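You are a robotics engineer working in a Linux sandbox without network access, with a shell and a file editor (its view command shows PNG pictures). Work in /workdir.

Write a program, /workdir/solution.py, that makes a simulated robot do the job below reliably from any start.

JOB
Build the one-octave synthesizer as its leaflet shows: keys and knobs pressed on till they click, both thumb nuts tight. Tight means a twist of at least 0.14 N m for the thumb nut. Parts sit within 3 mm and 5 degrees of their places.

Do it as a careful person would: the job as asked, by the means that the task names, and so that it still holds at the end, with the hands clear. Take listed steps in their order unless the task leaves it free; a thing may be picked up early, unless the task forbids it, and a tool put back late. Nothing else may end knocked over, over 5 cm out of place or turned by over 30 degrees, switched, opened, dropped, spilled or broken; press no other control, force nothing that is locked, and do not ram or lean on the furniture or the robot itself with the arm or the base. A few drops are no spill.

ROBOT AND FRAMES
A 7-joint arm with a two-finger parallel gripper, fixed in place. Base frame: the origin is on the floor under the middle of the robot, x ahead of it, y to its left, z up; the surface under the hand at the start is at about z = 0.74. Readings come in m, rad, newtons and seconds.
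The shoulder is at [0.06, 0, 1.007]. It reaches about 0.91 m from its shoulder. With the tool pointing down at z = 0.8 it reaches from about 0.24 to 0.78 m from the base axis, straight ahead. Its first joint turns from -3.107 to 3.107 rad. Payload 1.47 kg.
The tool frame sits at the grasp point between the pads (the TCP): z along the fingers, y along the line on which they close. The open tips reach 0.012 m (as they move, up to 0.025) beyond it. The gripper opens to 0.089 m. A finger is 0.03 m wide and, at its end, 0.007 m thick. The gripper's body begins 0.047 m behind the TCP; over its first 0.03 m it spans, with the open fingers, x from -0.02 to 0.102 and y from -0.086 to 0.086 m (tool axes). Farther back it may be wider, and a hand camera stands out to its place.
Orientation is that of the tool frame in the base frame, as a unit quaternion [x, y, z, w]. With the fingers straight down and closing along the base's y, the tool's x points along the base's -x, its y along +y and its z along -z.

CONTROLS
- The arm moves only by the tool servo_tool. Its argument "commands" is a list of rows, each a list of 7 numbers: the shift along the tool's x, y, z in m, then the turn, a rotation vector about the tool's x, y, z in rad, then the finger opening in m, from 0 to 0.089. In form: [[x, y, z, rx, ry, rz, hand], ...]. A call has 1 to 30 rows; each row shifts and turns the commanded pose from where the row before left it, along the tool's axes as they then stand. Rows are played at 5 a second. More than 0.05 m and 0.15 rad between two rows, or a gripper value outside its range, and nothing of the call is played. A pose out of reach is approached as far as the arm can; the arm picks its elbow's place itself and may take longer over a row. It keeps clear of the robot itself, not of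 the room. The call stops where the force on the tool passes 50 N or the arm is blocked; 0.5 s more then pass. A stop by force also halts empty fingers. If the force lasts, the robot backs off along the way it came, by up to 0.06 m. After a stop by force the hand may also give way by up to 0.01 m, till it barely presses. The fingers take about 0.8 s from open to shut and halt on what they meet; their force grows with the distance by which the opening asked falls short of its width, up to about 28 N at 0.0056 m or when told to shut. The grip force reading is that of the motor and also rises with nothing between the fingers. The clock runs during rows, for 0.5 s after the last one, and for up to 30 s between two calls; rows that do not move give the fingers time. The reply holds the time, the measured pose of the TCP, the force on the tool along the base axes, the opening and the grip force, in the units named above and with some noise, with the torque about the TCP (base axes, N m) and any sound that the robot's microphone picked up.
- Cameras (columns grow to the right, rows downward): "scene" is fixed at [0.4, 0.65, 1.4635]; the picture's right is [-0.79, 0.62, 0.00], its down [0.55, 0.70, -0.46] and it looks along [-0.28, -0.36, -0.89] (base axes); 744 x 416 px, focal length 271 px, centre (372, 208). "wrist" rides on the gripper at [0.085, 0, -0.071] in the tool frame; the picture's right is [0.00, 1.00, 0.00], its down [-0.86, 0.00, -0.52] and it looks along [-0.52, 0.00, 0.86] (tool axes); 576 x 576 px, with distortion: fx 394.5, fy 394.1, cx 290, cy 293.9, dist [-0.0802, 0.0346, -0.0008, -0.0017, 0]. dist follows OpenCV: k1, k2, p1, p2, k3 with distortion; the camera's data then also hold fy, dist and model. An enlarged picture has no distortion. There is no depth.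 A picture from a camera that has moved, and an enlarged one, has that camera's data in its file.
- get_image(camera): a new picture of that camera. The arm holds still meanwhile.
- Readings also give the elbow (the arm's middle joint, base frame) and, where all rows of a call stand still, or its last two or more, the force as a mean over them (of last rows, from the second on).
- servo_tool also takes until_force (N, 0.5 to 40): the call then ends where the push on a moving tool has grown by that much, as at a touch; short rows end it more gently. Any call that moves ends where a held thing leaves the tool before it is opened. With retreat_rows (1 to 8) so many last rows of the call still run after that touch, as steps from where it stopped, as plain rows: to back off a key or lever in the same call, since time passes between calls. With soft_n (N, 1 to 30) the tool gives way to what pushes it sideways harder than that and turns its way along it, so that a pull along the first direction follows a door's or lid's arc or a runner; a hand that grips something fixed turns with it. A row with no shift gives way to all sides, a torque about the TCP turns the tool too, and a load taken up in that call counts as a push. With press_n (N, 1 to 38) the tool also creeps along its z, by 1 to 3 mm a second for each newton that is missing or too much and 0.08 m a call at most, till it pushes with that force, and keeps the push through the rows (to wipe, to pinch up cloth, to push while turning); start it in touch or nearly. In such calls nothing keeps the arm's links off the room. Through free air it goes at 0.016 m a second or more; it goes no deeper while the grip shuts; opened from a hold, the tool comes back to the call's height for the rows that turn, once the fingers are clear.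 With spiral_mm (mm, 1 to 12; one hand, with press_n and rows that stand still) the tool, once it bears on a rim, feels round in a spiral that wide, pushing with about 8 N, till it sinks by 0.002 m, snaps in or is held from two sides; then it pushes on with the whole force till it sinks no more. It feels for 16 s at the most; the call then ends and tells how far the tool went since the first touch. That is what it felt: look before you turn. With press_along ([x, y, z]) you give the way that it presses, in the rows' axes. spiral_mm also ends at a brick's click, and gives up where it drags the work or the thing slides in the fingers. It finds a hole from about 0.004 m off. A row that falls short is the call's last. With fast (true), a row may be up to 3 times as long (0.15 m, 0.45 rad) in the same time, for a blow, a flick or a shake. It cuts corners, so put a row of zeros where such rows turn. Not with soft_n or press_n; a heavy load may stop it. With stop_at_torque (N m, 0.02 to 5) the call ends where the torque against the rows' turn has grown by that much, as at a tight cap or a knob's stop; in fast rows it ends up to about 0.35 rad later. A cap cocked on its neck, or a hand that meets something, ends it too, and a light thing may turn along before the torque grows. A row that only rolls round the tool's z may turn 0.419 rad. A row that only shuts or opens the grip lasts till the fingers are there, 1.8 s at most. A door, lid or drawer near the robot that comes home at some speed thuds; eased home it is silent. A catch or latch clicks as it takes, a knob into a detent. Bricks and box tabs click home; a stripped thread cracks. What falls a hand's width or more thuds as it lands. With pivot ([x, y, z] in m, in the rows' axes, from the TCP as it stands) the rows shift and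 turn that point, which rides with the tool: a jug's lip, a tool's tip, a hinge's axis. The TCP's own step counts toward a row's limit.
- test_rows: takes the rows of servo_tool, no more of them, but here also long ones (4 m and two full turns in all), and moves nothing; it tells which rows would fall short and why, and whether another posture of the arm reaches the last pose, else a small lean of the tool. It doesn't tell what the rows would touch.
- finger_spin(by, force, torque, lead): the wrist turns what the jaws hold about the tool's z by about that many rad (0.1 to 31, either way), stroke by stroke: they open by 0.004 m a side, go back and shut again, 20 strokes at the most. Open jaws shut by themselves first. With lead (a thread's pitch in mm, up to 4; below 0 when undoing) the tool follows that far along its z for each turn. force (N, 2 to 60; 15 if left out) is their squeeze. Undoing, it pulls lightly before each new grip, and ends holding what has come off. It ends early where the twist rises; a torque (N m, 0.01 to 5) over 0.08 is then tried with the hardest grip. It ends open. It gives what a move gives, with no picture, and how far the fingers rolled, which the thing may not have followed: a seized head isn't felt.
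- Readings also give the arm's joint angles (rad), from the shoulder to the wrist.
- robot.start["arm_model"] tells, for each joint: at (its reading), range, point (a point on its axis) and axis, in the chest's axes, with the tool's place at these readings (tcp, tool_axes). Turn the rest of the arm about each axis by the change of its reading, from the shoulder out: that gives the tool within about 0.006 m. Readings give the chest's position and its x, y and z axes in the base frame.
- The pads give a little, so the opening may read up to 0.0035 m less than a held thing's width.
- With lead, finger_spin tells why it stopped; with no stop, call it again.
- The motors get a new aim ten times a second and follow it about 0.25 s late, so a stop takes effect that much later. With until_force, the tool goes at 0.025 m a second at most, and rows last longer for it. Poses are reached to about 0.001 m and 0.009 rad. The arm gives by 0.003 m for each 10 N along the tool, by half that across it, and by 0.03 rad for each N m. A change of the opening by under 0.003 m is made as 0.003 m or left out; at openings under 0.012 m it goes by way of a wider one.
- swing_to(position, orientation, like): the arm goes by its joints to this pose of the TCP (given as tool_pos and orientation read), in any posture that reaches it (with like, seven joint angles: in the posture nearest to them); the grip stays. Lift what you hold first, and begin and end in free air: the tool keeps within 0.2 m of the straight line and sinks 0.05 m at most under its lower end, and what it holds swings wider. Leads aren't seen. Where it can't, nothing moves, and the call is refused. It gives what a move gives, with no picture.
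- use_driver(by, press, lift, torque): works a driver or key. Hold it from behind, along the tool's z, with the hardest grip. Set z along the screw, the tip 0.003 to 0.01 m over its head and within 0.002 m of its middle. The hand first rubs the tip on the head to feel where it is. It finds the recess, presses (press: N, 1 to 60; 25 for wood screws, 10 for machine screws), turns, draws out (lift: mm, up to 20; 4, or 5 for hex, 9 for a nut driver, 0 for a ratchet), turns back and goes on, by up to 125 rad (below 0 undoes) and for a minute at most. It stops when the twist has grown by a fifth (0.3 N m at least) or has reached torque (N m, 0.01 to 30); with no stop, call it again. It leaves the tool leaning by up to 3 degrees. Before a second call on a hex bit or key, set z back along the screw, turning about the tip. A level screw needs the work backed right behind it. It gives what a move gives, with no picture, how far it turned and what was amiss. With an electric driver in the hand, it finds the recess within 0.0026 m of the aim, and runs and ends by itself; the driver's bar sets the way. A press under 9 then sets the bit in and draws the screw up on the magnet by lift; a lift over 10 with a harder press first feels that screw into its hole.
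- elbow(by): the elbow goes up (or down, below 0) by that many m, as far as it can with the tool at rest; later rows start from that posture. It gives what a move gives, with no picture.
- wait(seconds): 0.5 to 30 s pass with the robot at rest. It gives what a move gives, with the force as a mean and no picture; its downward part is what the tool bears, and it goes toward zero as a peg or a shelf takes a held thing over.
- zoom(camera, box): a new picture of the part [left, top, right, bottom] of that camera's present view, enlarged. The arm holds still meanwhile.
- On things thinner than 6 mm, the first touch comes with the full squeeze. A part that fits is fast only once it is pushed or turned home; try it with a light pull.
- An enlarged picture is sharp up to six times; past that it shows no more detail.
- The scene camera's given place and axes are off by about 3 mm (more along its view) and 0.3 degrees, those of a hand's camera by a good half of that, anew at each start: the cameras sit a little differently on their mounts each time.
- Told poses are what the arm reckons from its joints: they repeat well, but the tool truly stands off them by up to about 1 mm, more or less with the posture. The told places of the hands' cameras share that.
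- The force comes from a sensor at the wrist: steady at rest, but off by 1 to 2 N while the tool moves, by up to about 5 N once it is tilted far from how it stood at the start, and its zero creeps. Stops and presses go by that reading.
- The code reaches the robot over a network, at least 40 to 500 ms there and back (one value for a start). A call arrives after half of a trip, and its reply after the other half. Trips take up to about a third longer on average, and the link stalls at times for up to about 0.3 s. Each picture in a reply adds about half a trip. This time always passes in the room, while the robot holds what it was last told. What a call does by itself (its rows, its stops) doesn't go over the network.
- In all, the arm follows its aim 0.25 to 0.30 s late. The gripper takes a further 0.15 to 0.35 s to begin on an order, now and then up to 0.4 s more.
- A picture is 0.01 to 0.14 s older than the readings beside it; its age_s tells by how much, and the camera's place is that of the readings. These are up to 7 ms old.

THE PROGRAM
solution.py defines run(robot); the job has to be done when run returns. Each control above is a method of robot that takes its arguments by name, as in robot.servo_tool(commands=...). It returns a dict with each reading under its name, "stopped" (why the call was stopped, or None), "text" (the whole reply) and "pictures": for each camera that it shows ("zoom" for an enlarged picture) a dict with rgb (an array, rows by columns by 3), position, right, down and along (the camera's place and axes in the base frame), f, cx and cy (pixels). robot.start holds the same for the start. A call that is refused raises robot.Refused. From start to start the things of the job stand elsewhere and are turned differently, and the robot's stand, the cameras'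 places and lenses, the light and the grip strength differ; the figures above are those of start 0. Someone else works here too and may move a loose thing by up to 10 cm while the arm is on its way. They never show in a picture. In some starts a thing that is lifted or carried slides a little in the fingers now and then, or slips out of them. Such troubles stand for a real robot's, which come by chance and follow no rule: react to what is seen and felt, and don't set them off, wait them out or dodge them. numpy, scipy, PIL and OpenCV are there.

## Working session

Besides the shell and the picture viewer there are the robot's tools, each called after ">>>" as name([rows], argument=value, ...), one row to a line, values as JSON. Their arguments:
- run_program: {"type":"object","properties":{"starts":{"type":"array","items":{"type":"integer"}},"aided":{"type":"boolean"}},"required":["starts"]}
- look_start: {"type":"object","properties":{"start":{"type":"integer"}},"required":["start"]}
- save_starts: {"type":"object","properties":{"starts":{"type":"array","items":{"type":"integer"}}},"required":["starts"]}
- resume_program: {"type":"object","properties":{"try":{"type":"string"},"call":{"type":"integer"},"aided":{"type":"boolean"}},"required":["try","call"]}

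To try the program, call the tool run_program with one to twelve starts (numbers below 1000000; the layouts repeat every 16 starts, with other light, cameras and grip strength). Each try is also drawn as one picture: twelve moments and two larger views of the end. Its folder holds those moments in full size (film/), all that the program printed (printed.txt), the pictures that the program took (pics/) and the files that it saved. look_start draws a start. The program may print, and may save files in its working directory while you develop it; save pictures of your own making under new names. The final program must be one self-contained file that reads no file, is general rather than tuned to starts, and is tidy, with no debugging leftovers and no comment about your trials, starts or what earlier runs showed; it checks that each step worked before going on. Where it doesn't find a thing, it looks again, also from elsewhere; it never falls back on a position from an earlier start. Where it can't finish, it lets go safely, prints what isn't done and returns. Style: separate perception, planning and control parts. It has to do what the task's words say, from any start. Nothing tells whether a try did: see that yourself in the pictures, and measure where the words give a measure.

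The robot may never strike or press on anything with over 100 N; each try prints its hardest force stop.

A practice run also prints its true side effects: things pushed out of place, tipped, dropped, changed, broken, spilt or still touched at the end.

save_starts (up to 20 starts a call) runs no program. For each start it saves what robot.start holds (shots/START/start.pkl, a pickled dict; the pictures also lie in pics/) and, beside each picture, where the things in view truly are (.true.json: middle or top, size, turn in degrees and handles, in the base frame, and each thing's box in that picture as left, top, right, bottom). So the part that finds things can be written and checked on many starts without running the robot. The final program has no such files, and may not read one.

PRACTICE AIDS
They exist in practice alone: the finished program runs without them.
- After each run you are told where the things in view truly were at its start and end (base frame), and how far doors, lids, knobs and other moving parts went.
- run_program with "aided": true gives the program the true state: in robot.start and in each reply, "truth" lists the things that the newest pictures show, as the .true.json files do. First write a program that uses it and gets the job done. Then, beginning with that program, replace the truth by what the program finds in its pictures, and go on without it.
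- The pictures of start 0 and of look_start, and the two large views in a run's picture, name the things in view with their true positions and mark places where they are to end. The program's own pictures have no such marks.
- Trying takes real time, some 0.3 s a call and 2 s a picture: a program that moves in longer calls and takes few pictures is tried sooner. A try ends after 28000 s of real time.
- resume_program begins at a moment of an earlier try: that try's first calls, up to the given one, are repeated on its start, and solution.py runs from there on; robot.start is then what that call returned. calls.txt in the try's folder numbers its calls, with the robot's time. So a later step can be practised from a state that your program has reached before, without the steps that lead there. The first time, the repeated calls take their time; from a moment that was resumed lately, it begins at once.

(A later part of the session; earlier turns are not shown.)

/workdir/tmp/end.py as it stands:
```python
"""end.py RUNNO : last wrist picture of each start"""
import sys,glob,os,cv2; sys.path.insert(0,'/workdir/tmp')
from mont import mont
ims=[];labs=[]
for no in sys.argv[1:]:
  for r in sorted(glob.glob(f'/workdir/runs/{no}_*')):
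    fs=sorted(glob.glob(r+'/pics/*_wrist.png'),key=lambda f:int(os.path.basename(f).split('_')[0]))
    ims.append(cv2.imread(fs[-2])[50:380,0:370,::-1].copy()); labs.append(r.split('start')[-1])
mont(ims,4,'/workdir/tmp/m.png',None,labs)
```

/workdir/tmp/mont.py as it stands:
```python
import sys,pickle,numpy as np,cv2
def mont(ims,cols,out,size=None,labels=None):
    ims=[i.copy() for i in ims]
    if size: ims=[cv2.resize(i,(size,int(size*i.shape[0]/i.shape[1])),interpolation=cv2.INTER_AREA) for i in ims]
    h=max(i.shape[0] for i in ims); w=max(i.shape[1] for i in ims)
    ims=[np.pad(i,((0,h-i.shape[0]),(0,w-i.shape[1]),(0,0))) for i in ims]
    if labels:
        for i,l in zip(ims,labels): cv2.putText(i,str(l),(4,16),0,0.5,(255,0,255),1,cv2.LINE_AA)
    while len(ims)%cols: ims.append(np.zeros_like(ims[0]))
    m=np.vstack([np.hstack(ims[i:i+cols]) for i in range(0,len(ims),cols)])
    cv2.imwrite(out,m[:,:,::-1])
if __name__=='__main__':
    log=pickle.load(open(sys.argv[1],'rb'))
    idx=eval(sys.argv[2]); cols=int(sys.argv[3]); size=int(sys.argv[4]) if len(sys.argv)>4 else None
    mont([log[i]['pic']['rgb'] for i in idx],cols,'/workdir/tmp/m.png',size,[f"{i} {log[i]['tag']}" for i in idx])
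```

View /workdir/tmp/m.png

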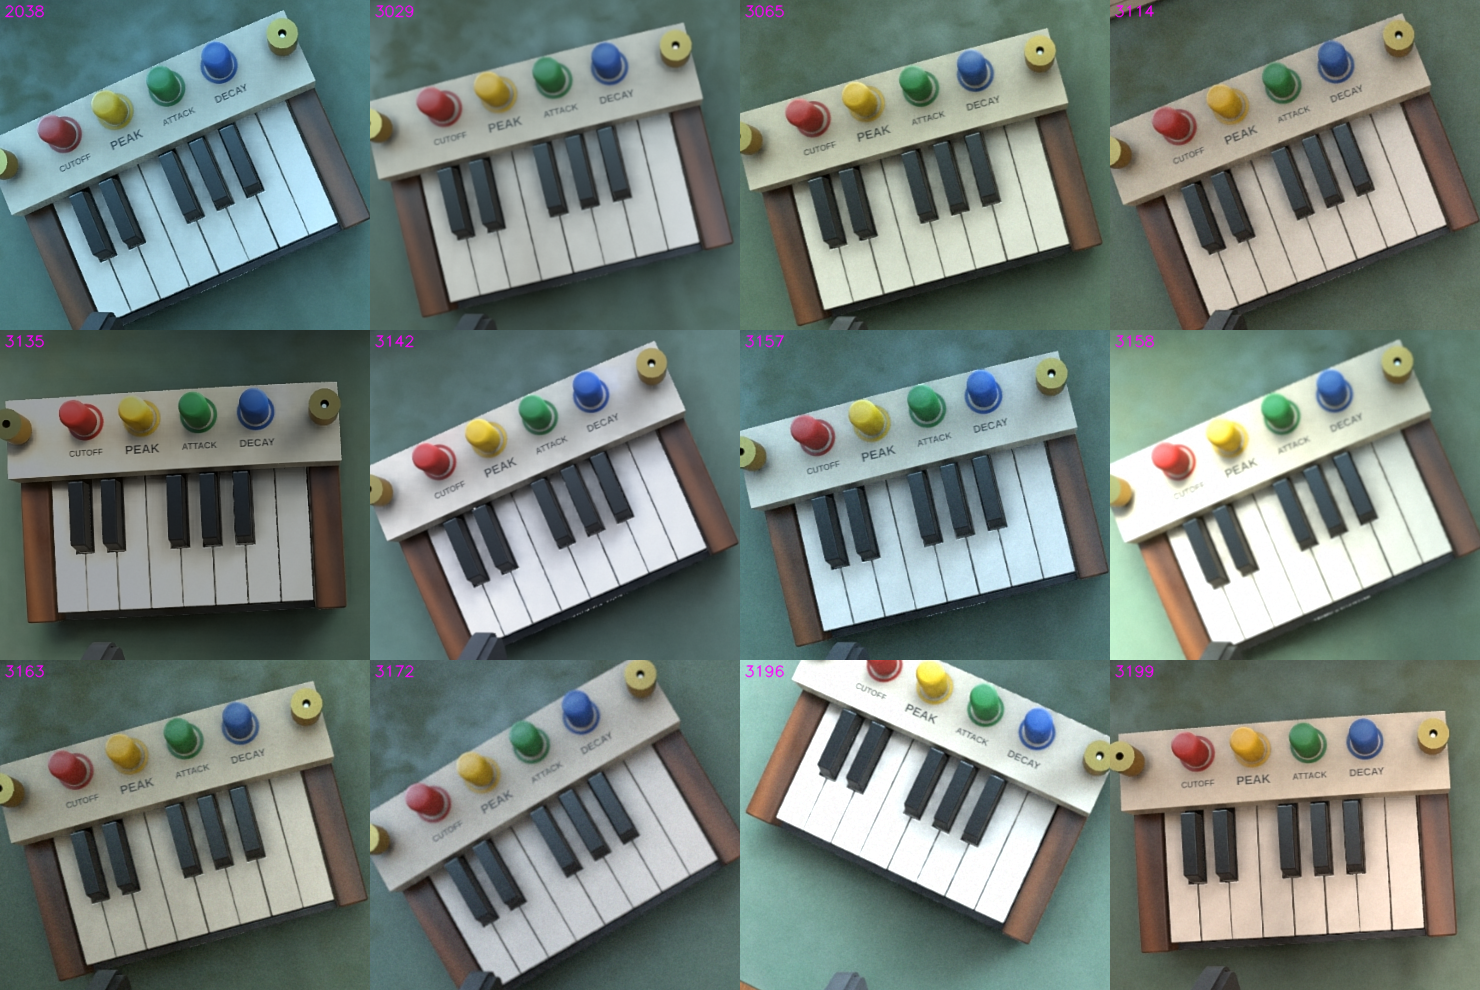

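>>> run_program(starts=[2048,2049,2050,2051,2052,2053,2054,2055,2056,2057,2058,2059])

```text
start 2048: the program ran to its end; ended at 1792 s after 1091 calls; force stops 0; side effects: none; picture: runs/057_start2048/film.png
truly, at the start (base frame, m): knob panel middle [0.607, 0.066, 0.746], turned -45.0 degrees; black piano key middle [0.47, 0.176, 0.746], turned 155.0 degrees; black piano key middle [0.521, 0.247, 0.746], turned -167.0 degrees; black piano key middle [0.554, 0.316, 0.746], turned -115.0 degrees; black piano key middle [0.768, 0.143, 0.746], turned 33.0 degrees; black piano key middle [0.348, 0.176, 0.746], turned -66.0 degrees; white cf piano key middle [0.062, 0.656, 0.749], turned -86.0 degrees; white dga piano key middle [0.071, 0.537, 0.749], turned 149.0 degrees; white eb piano key middle [0.188, 0.439, 0.749], turned -56.0 degrees; white cf piano key middle [-0.038, 0.544, 0.749], turned -50.0 degrees; white dga piano key middle [0.169, 0.725, 0.749], turned 49.0 degrees; white dga piano key middle [0.333, 0.592, 0.749], turned -160.0 degrees; white eb piano key middle [0.249, 0.668, 0.749], turned -51.0 degrees; white end piano key middle [0.111, 0.474, 0.749], turned -65.0 degrees; thumb nut middle [0.205, 0.294, 0.747], turned -45.0 degrees; thumb nut middle [0.182, 0.538, 0.747], turned -133.0 degrees
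truly, at the end (base frame, m): knob panel middle [0.388, 0.402, 0.781], turned -45.0 degrees; black piano key middle [0.374, 0.354, 0.77], turned -46.0 degrees; black piano key middle [0.324, 0.404, 0.77], turned -46.0 degrees; black piano key middle [0.357, 0.37, 0.77], turned -45.0 degrees; black piano key middle [0.39, 0.337, 0.77], turned -46.0 degrees; black piano key middle [0.308, 0.42, 0.77], turned -45.0 degrees; white cf piano key middle [0.284, 0.413, 0.765], turned -45.0 degrees; white dga piano key middle [0.35, 0.347, 0.765], turned -45.0 degrees; white eb piano key middle [0.317, 0.38, 0.765], turned -45.0 degrees; white cf piano key middle [0.333, 0.363, 0.765], turned -46.0 degrees; white dga piano key middle [0.367, 0.33, 0.765], turned -45.0 degrees; white dga piano key middle [0.3, 0.397, 0.765], turned -45.0 degrees; white eb piano key middle [0.383, 0.313, 0.765], turned -46.0 degrees; white end piano key middle [0.4, 0.296, 0.765], turned -45.0 degrees; thumb nut middle [0.318, 0.482, 0.794], turned -96.0 degrees; thumb nut middle [0.468, 0.33, 0.794], turned 153.0 degrees
black key 4: the black key slipped out of the fingers
The synthesizer is built.

start 2049: the program ran to its end; ended at 1773 s after 1043 calls; force stops 0; side effects: none; picture: runs/057_start2049/film.png
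truly, at the start (base frame, m): knob panel middle [0.735, -0.035, 0.746], turned 115.0 degrees; black piano key middle [0.636, -0.094, 0.746], turned 57.0 degrees; black piano key middle [0.563, -0.035, 0.746], turned -45.0 degrees; black piano key middle [0.604, 0.315, 0.746], turned 77.0 degrees; black piano key middle [0.372, 0.141, 0.746], turned -29.0 degrees; black piano key middle [0.508, 0.038, 0.746], turned 117.0 degrees; white cf piano key middle [0.48, 0.557, 0.749], turned -40.0 degrees; white dga piano key middle [0.202, 0.401, 0.749], turned -44.0 degrees; white eb piano key middle [0.257, 0.226, 0.749], turned -131.0 degrees; white cf piano key middle [0.118, 0.423, 0.749], turned 95.0 degrees; white dga piano key middle [0.323, 0.544, 0.749], turned -25.0 degrees; white dga piano key middle [0.308, 0.341, 0.749], turned -42.0 degrees; white eb piano key middle [0.19, 0.593, 0.749], turned -40.0 degrees; white end piano key middle [0.261, 0.391, 0.749], turned -52.0 degrees; thumb nut middle [0.668, 0.261, 0.747], turned -157.0 degrees; thumb nut middle [0.545, 0.379, 0.747], turned 178.0 degrees
truly, at the end (base frame, m): knob panel middle [0.496, 0.297, 0.781], turned -45.0 degrees; black piano key middle [0.481, 0.249, 0.77], turned -45.0 degrees; black piano key middle [0.464, 0.266, 0.77], turned -45.0 degrees; black piano key middle [0.497, 0.232, 0.77], turned -45.0 degrees; black piano key middle [0.415, 0.316, 0.77], turned -45.0 degrees; black piano key middle [0.431, 0.299, 0.77], turned -45.0 degrees; white cf piano key middle [0.391, 0.309, 0.765], turned -45.0 degrees; white dga piano key middle [0.457, 0.242, 0.765], turned -45.0 degrees; white eb piano key middle [0.424, 0.275, 0.765], turned -45.0 degrees; white cf piano key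 middle [0.441, 0.259, 0.765], turned -45.0 degrees; white dga piano key middle [0.474, 0.225, 0.765], turned -45.0 degrees; white dga piano key middle [0.407, 0.292, 0.765], turned -45.0 degrees; white eb piano key middle [0.49, 0.209, 0.765], turned -45.0 degrees; white end piano key middle [0.507, 0.192, 0.765], turned -45.0 degrees; thumb nut middle [0.575, 0.226, 0.794], turned -176.0 degrees; thumb nut middle [0.425, 0.377, 0.794], turned 156.0 degrees
black key 1: the black key isn't where it was seen
The synthesizer is built.

start 2050: the program ran to its end; ended at 2200 s after 1107 calls; force stops 0; side effects: none; picture: runs/057_start2050/film.png
truly, at the start (base frame, m): knob panel middle [0.654, 0.128, 0.746], turned -48.0 degrees; black piano key middle [0.838, -0.001, 0.746], turned -48.0 degrees; black piano key middle [0.435, 0.163, 0.746], turned -50.0 degrees; black piano key middle [0.87, 0.218, 0.746], turned 36.0 degrees; black piano key middle [0.608, 0.001, 0.746], turned 65.0 degrees; black piano key middle [0.512, 0.04, 0.746], turned 22.0 degrees; white cf piano key middle [0.397, 0.542, 0.749], turned -23.0 degrees; white dga piano key middle [0.256, 0.505, 0.749], turned -47.0 degrees; white eb piano key middle [0.265, 0.366, 0.749], turned -46.0 degrees; white cf piano key middle [0.08, 0.492, 0.749], turned -77.0 degrees; white dga piano key middle [0.271, 0.587, 0.749], turned -41.0 degrees; white dga piano key middle [0.561, 0.399, 0.749], turned -126.0 degrees; white eb piano key middle [0.254, 0.671, 0.749], turned -45.0 degrees; white end piano key middle [0.257, 0.437, 0.749], turned -39.0 degrees; thumb nut middle [0.373, 0.25, 0.747], turned 139.0 degrees; thumb nut middle [0.276, 0.285, 0.747], turned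 -86.0 degrees
truly, at the end (base frame, m): knob panel middle [0.496, 0.367, 0.781], turned -46.0 degrees; black piano key middle [0.496, 0.302, 0.77], turned -46.0 degrees; black piano key middle [0.414, 0.386, 0.77], turned -46.0 degrees; black piano key middle [0.48, 0.319, 0.77], turned -46.0 degrees; black piano key middle [0.464, 0.336, 0.77], turned -46.0 degrees; black piano key middle [0.431, 0.369, 0.77], turned -46.0 degrees; white cf piano key middle [0.391, 0.379, 0.765], turned -46.0 degrees; white dga piano key middle [0.407, 0.363, 0.765], turned -46.0 degrees; white eb piano key middle [0.423, 0.346, 0.765], turned -46.0 degrees; white cf piano key middle [0.44, 0.329, 0.765], turned -46.0 degrees; white dga piano key middle [0.456, 0.312, 0.765], turned -46.0 degrees; white dga piano key middle [0.473, 0.295, 0.765], turned -46.0 degrees; white eb piano key middle [0.489, 0.278, 0.765], turned -46.0 degrees; white end piano key middle [0.505, 0.261, 0.765], turned -46.0 degrees; thumb nut middle [0.426, 0.447, 0.794], turned 121.0 degrees; thumb nut middle [0.574, 0.295, 0.794], turned -133.0 degrees
black key 4: there is no free way
The synthesizer is built.

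start 2051: the program ran to its end; ended at 1980 s after 1037 calls; force stops 0; side effects: none; picture: runs/057_start2051/film.png
truly, at the start (base frame, m): knob panel middle [0.58, 0.166, 0.746], turned -49.0 degrees; black piano key middle [0.262, 0.3, 0.746], turned 31.0 degrees; black piano key middle [0.569, 0.037, 0.746], turned 114.0 degrees; black piano key middle [0.809, 0.278, 0.746], turned -123.0 degrees; black piano key middle [0.703, 0.194, 0.746], turned -131.0 degrees; black piano key middle [0.708, 0.027, 0.746], turned -43.0 degrees; white cf piano key middle [0.336, 0.591, 0.749], turned -46.0 degrees; white dga piano key middle [0.135, 0.569, 0.749], turned -109.0 degrees; white eb piano key middle [0.221, 0.705, 0.749], turned -45.0 degrees; white cf piano key middle [0.055, 0.494, 0.749], turned -132.0 degrees; white dga piano key middle [0.292, 0.713, 0.749], turned -39.0 degrees; white dga piano key middle [0.373, 0.543, 0.749], turned -48.0 degrees; white eb piano key middle [0.301, 0.638, 0.749], turned -39.0 degrees; white end piano key middle [0.166, 0.427, 0.749], turned 153.0 degrees; thumb nut middle [0.407, 0.177, 0.747], turned -36.0 degrees; thumb nut middle [0.338, 0.224, 0.747], turned 161.0 degrees
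truly, at the end (base frame, m): knob panel middle [0.46, 0.404, 0.781], turned -45.0 degrees; black piano key middle [0.379, 0.422, 0.77], turned -45.0 degrees; black piano key middle [0.429, 0.372, 0.77], turned -46.0 degrees; black piano key middle [0.445, 0.355, 0.77], turned -45.0 degrees; black piano key middle [0.396, 0.405, 0.77], turned -45.0 degrees; black piano key middle [0.462, 0.339, 0.77], turned -45.0 degrees; white cf piano key middle [0.355, 0.415, 0.765], turned -45.0 degrees; white dga piano key middle [0.422, 0.348, 0.765], turned -45.0 degrees; white eb piano key middle [0.455, 0.315, 0.765], turned -45.0 degrees; white cf piano key middle [0.405, 0.365, 0.765], turned -45.0 degrees; white dga piano key middle [0.438, 0.332, 0.765], turned -46.0 degrees; white dga piano key middle [0.372, 0.398, 0.765], turned -45.0 degrees; white eb piano key middle [0.389, 0.382, 0.765], turned -45.0 degrees; white end piano key middle [0.471, 0.298, 0.765], turned -45.0 degrees; thumb nut middle [0.54, 0.332, 0.794], turned -58.0 degrees; thumb nut middle [0.39, 0.483, 0.794], turned 144.0 degrees
white key 1 (C): the CF key isn't where it was seen
The synthesizer is built.

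start 2052: the program ran to its end; ended at 1888 s after 1024 calls; force stops 0; side effects: none; picture: runs/057_start2052/film.png
truly, at the start (base frame, m): knob panel middle [0.471, -0.444, 0.746], turned -92.0 degrees; black piano key middle [0.38, -0.525, 0.746], turned -108.0 degrees; black piano key middle [0.346, -0.383, 0.746], turned -162.0 degrees; black piano key middle [0.348, -0.297, 0.746], turned 102.0 degrees; black piano key middle [0.399, -0.438, 0.746], turned 176.0 degrees; black piano key middle [0.562, -0.531, 0.746], turned -30.0 degrees; white cf piano key middle [0.264, 0.007, 0.749], turned -176.0 degrees; white dga piano key middle [0.384, 0.269, 0.749], turned 66.0 degrees; white eb piano key middle [0.36, 0.009, 0.749], turned -87.0 degrees; white cf piano key middle [0.401, 0.104, 0.749], turned -92.0 degrees; white dga piano key middle [0.564, 0.157, 0.749], turned 10.0 degrees; white dga piano key middle [0.55, 0.033, 0.749], turned -98.0 degrees; white eb piano key middle [0.516, 0.266, 0.749], turned -105.0 degrees; white end piano key middle [0.443, 0.18, 0.749], turned 119.0 degrees; thumb nut middle [0.34, -0.217, 0.747], turned 142.0 degrees; thumb nut middle [0.296, -0.384, 0.747], turned 132.0 degrees
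truly, at the end (base frame, m): knob panel middle [0.51, -0.139, 0.781], turned -90.0 degrees; black piano key middle [0.466, -0.163, 0.77], turned -90.0 degrees; black piano key middle [0.465, -0.093, 0.77], turned -90.0 degrees; black piano key middle [0.465, -0.069, 0.77], turned -90.0 degrees; black piano key middle [0.465, -0.14, 0.77], turned -89.0 degrees; black piano key middle [0.466, -0.187, 0.77], turned -90.0 degrees; white cf piano key middle [0.443, -0.128, 0.765], turned -89.0 degrees; white dga piano key middle [0.444, -0.175, 0.765], turned -90.0 degrees; white eb piano key middle [0.443, -0.105, 0.765], turned -89.0 degrees; white cf piano key middle [0.443, -0.058, 0.765], turned -89.0 degrees; white dga piano key middle [0.444, -0.152, 0.765], turned -89.0 degrees; white dga piano key middle [0.443, -0.081, 0.765], turned -90.0 degrees; white eb piano key middle [0.444, -0.199, 0.765], turned -90.0 degrees; white end piano key middle [0.444, -0.222, 0.765], turned -90.0 degrees; thumb nut middle [0.515, -0.033, 0.794], turned 149.0 degrees; thumb nut middle [0.517, -0.246, 0.794], turned 146.0 degrees
The synthesizer is built.

start 2053: the program ran to its end; ended at 1752 s after 1062 calls; force stops 0; side effects: none; picture: runs/057_start2053/film.png
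truly, at the start (base frame, m): knob panel middle [0.639, 0.132, 0.746], turned -48.0 degrees; black piano key middle [0.746, 0.147, 0.746], turned 3.0 degrees; black piano key middle [0.629, 0.013, 0.746], turned -71.0 degrees; black piano key middle [0.698, -0.044, 0.746], turned -34.0 degrees; black piano key middle [0.669, 0.31, 0.746], turned 168.0 degrees; black piano key middle [0.768, 0.262, 0.746], turned -19.0 degrees; white cf piano key middle [0.208, 0.663, 0.749], turned -47.0 degrees; white dga piano key middle [0.183, 0.445, 0.749], turned -41.0 degrees; white eb piano key middle [0.325, 0.279, 0.749], turned 43.0 degrees; white cf piano key middle [0.092, 0.519, 0.749], turned -81.0 degrees; white dga piano key middle [0.358, 0.642, 0.749], turned 28.0 degrees; white dga piano key middle [0.399, 0.503, 0.749], turned -44.0 degrees; white eb piano key middle [0.32, 0.531, 0.749], turned -63.0 degrees; white end piano key middle [0.282, 0.377, 0.749], turned -46.0 degrees; thumb nut middle [0.573, 0.389, 0.747], turned 14.0 degrees; thumb nut middle [0.27, 0.43, 0.747], turned 82.0 degrees
truly, at the end (base frame, m): knob panel middle [0.496, 0.367, 0.781], turned -45.0 degrees; black piano key middle [0.481, 0.319, 0.77], turned -45.0 degrees; black piano key middle [0.415, 0.386, 0.77], turned -45.0 degrees; black piano key middle [0.497, 0.303, 0.77], turned -46.0 degrees; black piano key middle [0.431, 0.369, 0.77], turned -45.0 degrees; black piano key middle [0.464, 0.336, 0.77], turned -45.0 degrees; white cf piano key middle [0.441, 0.329, 0.765], turned -45.0 degrees; white dga piano key middle [0.457, 0.312, 0.765], turned -46.0 degrees; white eb piano key middle [0.424, 0.346, 0.765], turned -45.0 degrees; white cf piano key middle [0.391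, 0.379, 0.765], turned -45.0 degrees; white dga piano key middle [0.474, 0.296, 0.765], turned -45.0 degrees; white dga piano key middle [0.407, 0.362, 0.765], turned -45.0 degrees; white eb piano key middle [0.49, 0.279, 0.765], turned -45.0 degrees; white end piano key middle [0.507, 0.262, 0.765], turned -45.0 degrees; thumb nut middle [0.425, 0.447, 0.794], turned -3.0 degrees; thumb nut middle [0.575, 0.296, 0.794], turned 32.0 degrees
The synthesizer is built.

start 2054: the program ran to its end; ended at 2131 s after 1141 calls; force stops 0; side effects: none; picture: runs/057_start2054/film.png
truly, at the start (base frame, m): knob panel middle [0.432, -0.351, 0.746], turned -99.0 degrees; black piano key middle [0.311, -0.136, 0.746], turned -43.0 degrees; black piano key middle [0.31, -0.317, 0.746], turned 58.0 degrees; black piano key middle [0.436, -0.573, 0.746], turned -50.0 degrees; black piano key middle [0.321, -0.423, 0.746], turned 30.0 degrees; black piano key middle [0.561, -0.412, 0.746], turned 152.0 degrees; white cf piano key middle [0.546, 0.129, 0.749], turned 95.0 degrees; white dga piano key middle [0.466, 0.281, 0.749], turned -98.0 degrees; white eb piano key middle [0.408, 0.145, 0.749], turned -161.0 degrees; white cf piano key middle [0.323, 0.242, 0.749], turned 178.0 degrees; white dga piano key middle [0.697, 0.269, 0.749], turned -166.0 degrees; white dga piano key middle [0.582, -0.016, 0.749], turned 0.0 degrees; white eb piano key middle [0.532, 0.185, 0.749], turned -86.0 degrees; white end piano key middle [0.3, 0.052, 0.749], turned -171.0 degrees; thumb nut middle [0.332, 0.152, 0.747], turned -27.0 degrees; thumb nut middle [0.61, -0.243, 0.747], turned -48.0 degrees
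truly, at the end (base frame, m): knob panel middle [0.511, -0.09, 0.781], turned -90.0 degrees; black piano key middle [0.466, -0.019, 0.77], turned -91.0 degrees; black piano key middle [0.466, -0.043, 0.77], turned -90.0 degrees; black piano key middle [0.466, -0.137, 0.77], turned -90.0 degrees; black piano key middle [0.466, -0.09, 0.77], turned -90.0 degrees; black piano key middle [0.466, -0.113, 0.77], turned -91.0 degrees; white cf piano key middle [0.444, -0.078, 0.765], turned -90.0 degrees; white dga piano key middle [0.444, -0.102, 0.765], turned -90.0 degrees; white eb piano key middle [0.444, -0.055, 0.765], turned -90.0 degrees; white cf piano key middle [0.444, -0.008, 0.765], turned -90.0 degrees; white dga piano key middle [0.444, -0.125, 0.765], turned -90.0 degrees; white dga piano key middle [0.444, -0.031, 0.765], turned -90.0 degrees; white eb piano key middle [0.444, -0.149, 0.765], turned -90.0 degrees; white end piano key middle [0.444, -0.172, 0.765], turned -90.0 degrees; thumb nut middle [0.516, -0.196, 0.794], turned -94.0 degrees; thumb nut middle [0.517, 0.017, 0.794], turned -25.0 degrees
black key 5: there is no free way
The synthesizer is built.

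start 2055: the program ran to its end; ended at 2210 s after 1153 calls; force stops 0; side effects: none; picture: runs/057_start2055/film.png
truly, at the start (base frame, m): knob panel middle [0.708, 0.168, 0.746], turned -52.0 degrees; black piano key middle [0.663, 0.057, 0.746], turned -144.0 degrees; black piano key middle [0.755, -0.036, 0.746], turned 139.0 degrees; black piano key middle [0.585, 0.173, 0.746], turned 58.0 degrees; black piano key middle [0.612, -0.011, 0.746], turned -117.0 degrees; black piano key middle [0.884, 0.124, 0.746], turned 71.0 degrees; white cf piano key middle [0.125, 0.565, 0.749], turned 125.0 degrees; white dga piano key middle [0.145, 0.447, 0.749], turned -144.0 degrees; white eb piano key middle [0.235, 0.692, 0.749], turned 117.0 degrees; white cf piano key middle [0.208, 0.539, 0.749], turned -48.0 degrees; white dga piano key middle [0.374, 0.727, 0.749], turned -32.0 degrees; white dga piano key middle [0.503, 0.556, 0.749], turned -143.0 degrees; white eb piano key middle [0.346, 0.562, 0.749], turned -86.0 degrees; white end piano key middle [0.248, 0.483, 0.749], turned -24.0 degrees; thumb nut middle [0.377, 0.302, 0.747], turned 177.0 degrees; thumb nut middle [0.606, 0.463, 0.747], turned -178.0 degrees
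truly, at the end (base frame, m): knob panel middle [0.532, 0.402, 0.781], turned -45.0 degrees; black piano key middle [0.466, 0.404, 0.77], turned -45.0 degrees; black piano key middle [0.516, 0.354, 0.77], turned -45.0 degrees; black piano key middle [0.449, 0.421, 0.77], turned -45.0 degrees; black piano key middle [0.499, 0.371, 0.77], turned -45.0 degrees; black piano key middle [0.532, 0.337, 0.77], turned -45.0 degrees; white cf piano key middle [0.475, 0.364, 0.765], turned -45.0 degrees; white dga piano key middle [0.442, 0.397, 0.765], turned -45.0 degrees; white eb piano key middle [0.525, 0.314, 0.765], turned -45.0 degrees; white cf piano key middle [0.426, 0.414, 0.765], turned -45.0 degrees; white dga piano key middle [0.509, 0.33, 0.765], turned -45.0 degrees; white dga piano key middle [0.492, 0.347, 0.765], turned -45.0 degrees; white eb piano key middle [0.459, 0.38, 0.765], turned -45.0 degrees; white end piano key middle [0.542, 0.297, 0.765], turned -45.0 degrees; thumb nut middle [0.46, 0.482, 0.794], turned 158.0 degrees; thumb nut middle [0.61, 0.331, 0.794], turned 157.0 degrees
black key 4: the black key slipped out of the fingers
white key 5 (G): the DGA key slipped out of the fingers
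The synthesizer is built.

start 2056: the program ran to its end; ended at 1947 s after 1073 calls; force stops 0; side effects: none; picture: runs/057_start2056/film.png
truly, at the start (base frame, m): knob panel middle [0.554, 0.006, 0.746], turned -94.0 degrees; black piano key middle [0.433, -0.053, 0.746], turned -54.0 degrees; black piano key middle [0.349, 0.185, 0.746], turned 4.0 degrees; black piano key middle [0.411, -0.146, 0.746], turned 79.0 degrees; black piano key middle [0.311, -0.036, 0.746], turned -146.0 degrees; black piano key middle [0.42, 0.11, 0.746], turned -85.0 degrees; white cf piano key middle [0.571, 0.463, 0.749], turned -59.0 degrees; white dga piano key middle [0.461, 0.646, 0.749], turned 87.0 degrees; white eb piano key middle [0.39, 0.565, 0.749], turned 49.0 degrees; white cf piano key middle [0.507, 0.697, 0.749], turned 86.0 degrees; white dga piano key middle [0.424, 0.428, 0.749], turned -75.0 degrees; white dga piano key middle [0.608, 0.625, 0.749], turned 91.0 degrees; white eb piano key middle [0.625, 0.54, 0.749], turned -99.0 degrees; white end piano key middle [0.331, 0.424, 0.749], turned 8.0 degrees; thumb nut middle [0.426, 0.491, 0.747], turned -81.0 degrees; thumb nut middle [0.505, -0.173, 0.747], turned -55.0 degrees
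truly, at the end (base frame, m): knob panel middle [0.561, 0.26, 0.781], turned -90.0 degrees; black piano key middle [0.516, 0.26, 0.77], turned -90.0 degrees; black piano key middle [0.516, 0.307, 0.77], turned -90.0 degrees; black piano key middle [0.516, 0.236, 0.77], turned -90.0 degrees; black piano key middle [0.516, 0.213, 0.77], turned -90.0 degrees; black piano key middle [0.516, 0.33, 0.77], turned -90.0 degrees; white cf piano key middle [0.495, 0.342, 0.765], turned -90.0 degrees; white dga piano key middle [0.495, 0.225, 0.765], turned -90.0 degrees; white eb piano key middle [0.495, 0.295, 0.765], turned -90.0 degrees; white cf piano key middle [0.495, 0.272, 0.765], turned -90.0 degrees; white dga piano key middle [0.495, 0.319, 0.765], turned -90.0 degrees; white dga piano key middle [0.495, 0.248, 0.765], turned -90.0 degrees; white eb piano key middle [0.495, 0.201, 0.765], turned -90.0 degrees; white end piano key middle [0.495, 0.178, 0.765], turned -90.0 degrees; thumb nut middle [0.567, 0.366, 0.794], turned -172.0 degrees; thumb nut middle [0.567, 0.153, 0.794], turned -58.0 degrees
white key 2 (D): the DGA key isn't where it was seen
The synthesizer is built.

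start 2057: the program ran to its end; ended at 1837 s after 1098 calls; force stops 0; side effects: none; picture: runs/057_start2057/film.png
truly, at the start (base frame, m): knob panel middle [0.638, 0.093, 0.746], turned -44.0 degrees; black piano key middle [0.422, 0.079, 0.746], turned -129.0 degrees; black piano key middle [0.532, -0.013, 0.746], turned -88.0 degrees; black piano key middle [0.808, 0.266, 0.746], turned 93.0 degrees; black piano key middle [0.736, 0.197, 0.746], turned -55.0 degrees; black piano key middle [0.613, -0.075, 0.746], turned 59.0 degrees; white cf piano key middle [0.284, 0.474, 0.749], turned -43.0 degrees; white dga piano key middle [0.284, 0.182, 0.749], turned -130.0 degrees; white eb piano key middle [0.199, 0.305, 0.749], turned 75.0 degrees; white cf piano key middle [0.146, 0.443, 0.749], turned -39.0 degrees; white dga piano key middle [0.24, 0.615, 0.749], turned 112.0 degrees; white dga piano key middle [0.338, 0.44, 0.749], turned 127.0 degrees; white eb piano key middle [0.278, 0.542, 0.749], turned -46.0 degrees; white end piano key middle [0.095, 0.518, 0.749], turned -5.0 degrees; thumb nut middle [0.322, 0.241, 0.747], turned -95.0 degrees; thumb nut middle [0.408, 0.032, 0.747], turned -28.0 degrees
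truly, at the end (base frame, m): knob panel middle [0.461, 0.332, 0.781], turned -45.0 degrees; black piano key middle [0.379, 0.351, 0.77], turned -45.0 degrees; black piano key middle [0.396, 0.334, 0.77], turned -46.0 degrees; black piano key middle [0.462, 0.267, 0.77], turned -46.0 degrees; black piano key middle [0.445, 0.284, 0.77], turned -45.0 degrees; black piano key middle [0.429, 0.301, 0.77], turned -45.0 degrees; white cf piano key middle [0.355, 0.344, 0.765], turned -45.0 degrees; white dga piano key middle [0.421, 0.277, 0.765], turned -45.0 degrees; white eb piano key middle [0.388, 0.31, 0.765], turned -46.0 degrees; white cf piano key middle [0.405, 0.294, 0.765], turned -45.0 degrees; white dga piano key middle [0.438, 0.26, 0.765], turned -46.0 degrees; white dga piano key middle [0.372, 0.327, 0.765], turned -45.0 degrees; white eb piano key middle [0.454, 0.243, 0.765], turned -46.0 degrees; white end piano key middle [0.471, 0.227, 0.765], turned -45.0 degrees; thumb nut middle [0.39, 0.412, 0.794], turned -115.0 degrees; thumb nut middle [0.539, 0.26, 0.794], turned -18.0 degrees
black key 5: the fingers didn't get the black key
The synthesizer is built.

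start 2058: the program ran to its end; ended at 1815 s after 1067 calls; force stops 0; side effects: none; picture: runs/057_start2058/film.png
truly, at the start (base frame, m): knob panel middle [0.659, 0.104, 0.746], turned 68.0 degrees; black piano key middle [0.471, 0.432, 0.746], turned 83.0 degrees; black piano key middle [0.691, -0.032, 0.746], turned 138.0 degrees; black piano key middle [0.791, -0.017, 0.746], turned 158.0 degrees; black piano key middle [0.736, -0.113, 0.746], turned 134.0 degrees; black piano key middle [0.555, -0.09, 0.746], turned 63.0 degrees; white cf piano key middle [0.357, 0.419, 0.749], turned -42.0 degrees; white dga piano key middle [0.253, 0.415, 0.749], turned -36.0 degrees; white eb piano key middle [0.242, 0.273, 0.749], turned 63.0 degrees; white cf piano key middle [0.287, 0.661, 0.749], turned -45.0 degrees; white dga piano key middle [0.406, 0.649, 0.749], turned -27.0 degrees; white dga piano key middle [0.227, 0.545, 0.749], turned 3.0 degrees; white eb piano key middle [0.142, 0.458, 0.749], turned -10.0 degrees; white end piano key middle [0.404, 0.524, 0.749], turned -135.0 degrees; thumb nut middle [0.337, 0.19, 0.747], turned -58.0 degrees; thumb nut middle [0.5, 0.006, 0.747], turned -88.0 degrees
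truly, at the end (base frame, m): knob panel middle [0.495, 0.296, 0.781], turned -46.0 degrees; black piano key middle [0.496, 0.231, 0.77], turned -46.0 degrees; black piano key middle [0.43, 0.298, 0.77], turned -46.0 degrees; black piano key middle [0.463, 0.265, 0.77], turned -46.0 degrees; black piano key middle [0.479, 0.248, 0.77], turned -46.0 degrees; black piano key middle [0.414, 0.315, 0.77], turned -46.0 degrees; white cf piano key middle [0.39, 0.308, 0.765], turned -46.0 degrees; white dga piano key middle [0.406, 0.292, 0.765], turned -46.0 degrees; white eb piano key middle [0.423, 0.275, 0.765], turned -46.0 degrees; white cf piano key middle [0.439, 0.258, 0.765], turned -46.0 degrees; white dga piano key middle [0.472, 0.224, 0.765], turned -46.0 degrees; white dga piano key middle [0.455, 0.241, 0.765], turned -46.0 degrees; white eb piano key middle [0.488, 0.207, 0.765], turned -46.0 degrees; white end piano key middle [0.505, 0.19, 0.765], turned -46.0 degrees; thumb nut middle [0.425, 0.376, 0.794], turned -79.0 degrees; thumb nut middle [0.573, 0.223, 0.794], turned -75.0 degrees
white key 6 (A): the DGA key slipped out of the fingers
The synthesizer is built.

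start 2059: the program ran to its end; ended at 1750 s after 1051 calls; force stops 0; side effects: none; picture: runs/057_start2059/film.png
truly, at the start (base frame, m): knob panel middle [0.634, 0.075, 0.746], turned 131.0 degrees; black piano key middle [0.407, 0.104, 0.746], turned 159.0 degrees; black piano key middle [0.508, 0.111, 0.746], turned -126.0 degrees; black piano key middle [0.605, 0.21, 0.746], turned 75.0 degrees; black piano key middle [0.821, 0.125, 0.746], turned 105.0 degrees; black piano key middle [0.692, 0.13, 0.746], turned -142.0 degrees; white cf piano key middle [0.307, 0.483, 0.749], turned -41.0 degrees; white dga piano key middle [0.19, 0.439, 0.749], turned -47.0 degrees; white eb piano key middle [0.289, 0.221, 0.749], turned -163.0 degrees; white cf piano key middle [0.111, 0.476, 0.749], turned 105.0 degrees; white dga piano key middle [0.219, 0.643, 0.749], turned 90.0 degrees; white dga piano key middle [0.351, 0.452, 0.749], turned -37.0 degrees; white eb piano key middle [0.287, 0.564, 0.749], turned 164.0 degrees; white end piano key middle [0.193, 0.381, 0.749], turned -45.0 degrees; thumb nut middle [0.105, 0.359, 0.747], turned 75.0 degrees; thumb nut middle [0.279, 0.393, 0.747], turned 120.0 degrees
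truly, at the end (base frame, m): knob panel middle [0.461, 0.333, 0.781], turned -46.0 degrees; black piano key middle [0.379, 0.351, 0.77], turned -45.0 degrees; black piano key middle [0.396, 0.335, 0.77], turned -46.0 degrees; black piano key middle [0.446, 0.285, 0.77], turned -45.0 degrees; black piano key middle [0.462, 0.268, 0.77], turned -45.0 degrees; black piano key middle [0.429, 0.301, 0.77], turned -45.0 degrees; white cf piano key middle [0.356, 0.344, 0.765], turned -45.0 degrees; white dga piano key middle [0.422, 0.278, 0.765], turned -45.0 degrees; white eb piano key middle [0.389, 0.311, 0.765], turned -45.0 degrees; white cf piano key middle [0.405, 0.294, 0.765], turned -45.0 degrees; white dga piano key middle [0.439, 0.261, 0.765], turned -45.0 degrees; white dga piano key middle [0.372, 0.328, 0.765], turned -45.0 degrees; white eb piano key middle [0.455, 0.244, 0.765], turned -45.0 degrees; white end piano key middle [0.472, 0.228, 0.765], turned -45.0 degrees; thumb nut middle [0.54, 0.261, 0.794], turned -3.0 degrees; thumb nut middle [0.39, 0.413, 0.794], turned 80.0 degrees
black key 4: the black key slipped out of the fingers
The synthesizer is built.
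```

```bash
cd /workdir && python3 tmp/end.py 057; ls runs/057_start2048; cat runs/057_start2048/printed.txt | tail -20
```

```text
calls.txt
film
film.png
pics
printed.txt
solution.py
black key 4: the black key slipped out of the fingers
The synthesizer is built.
```

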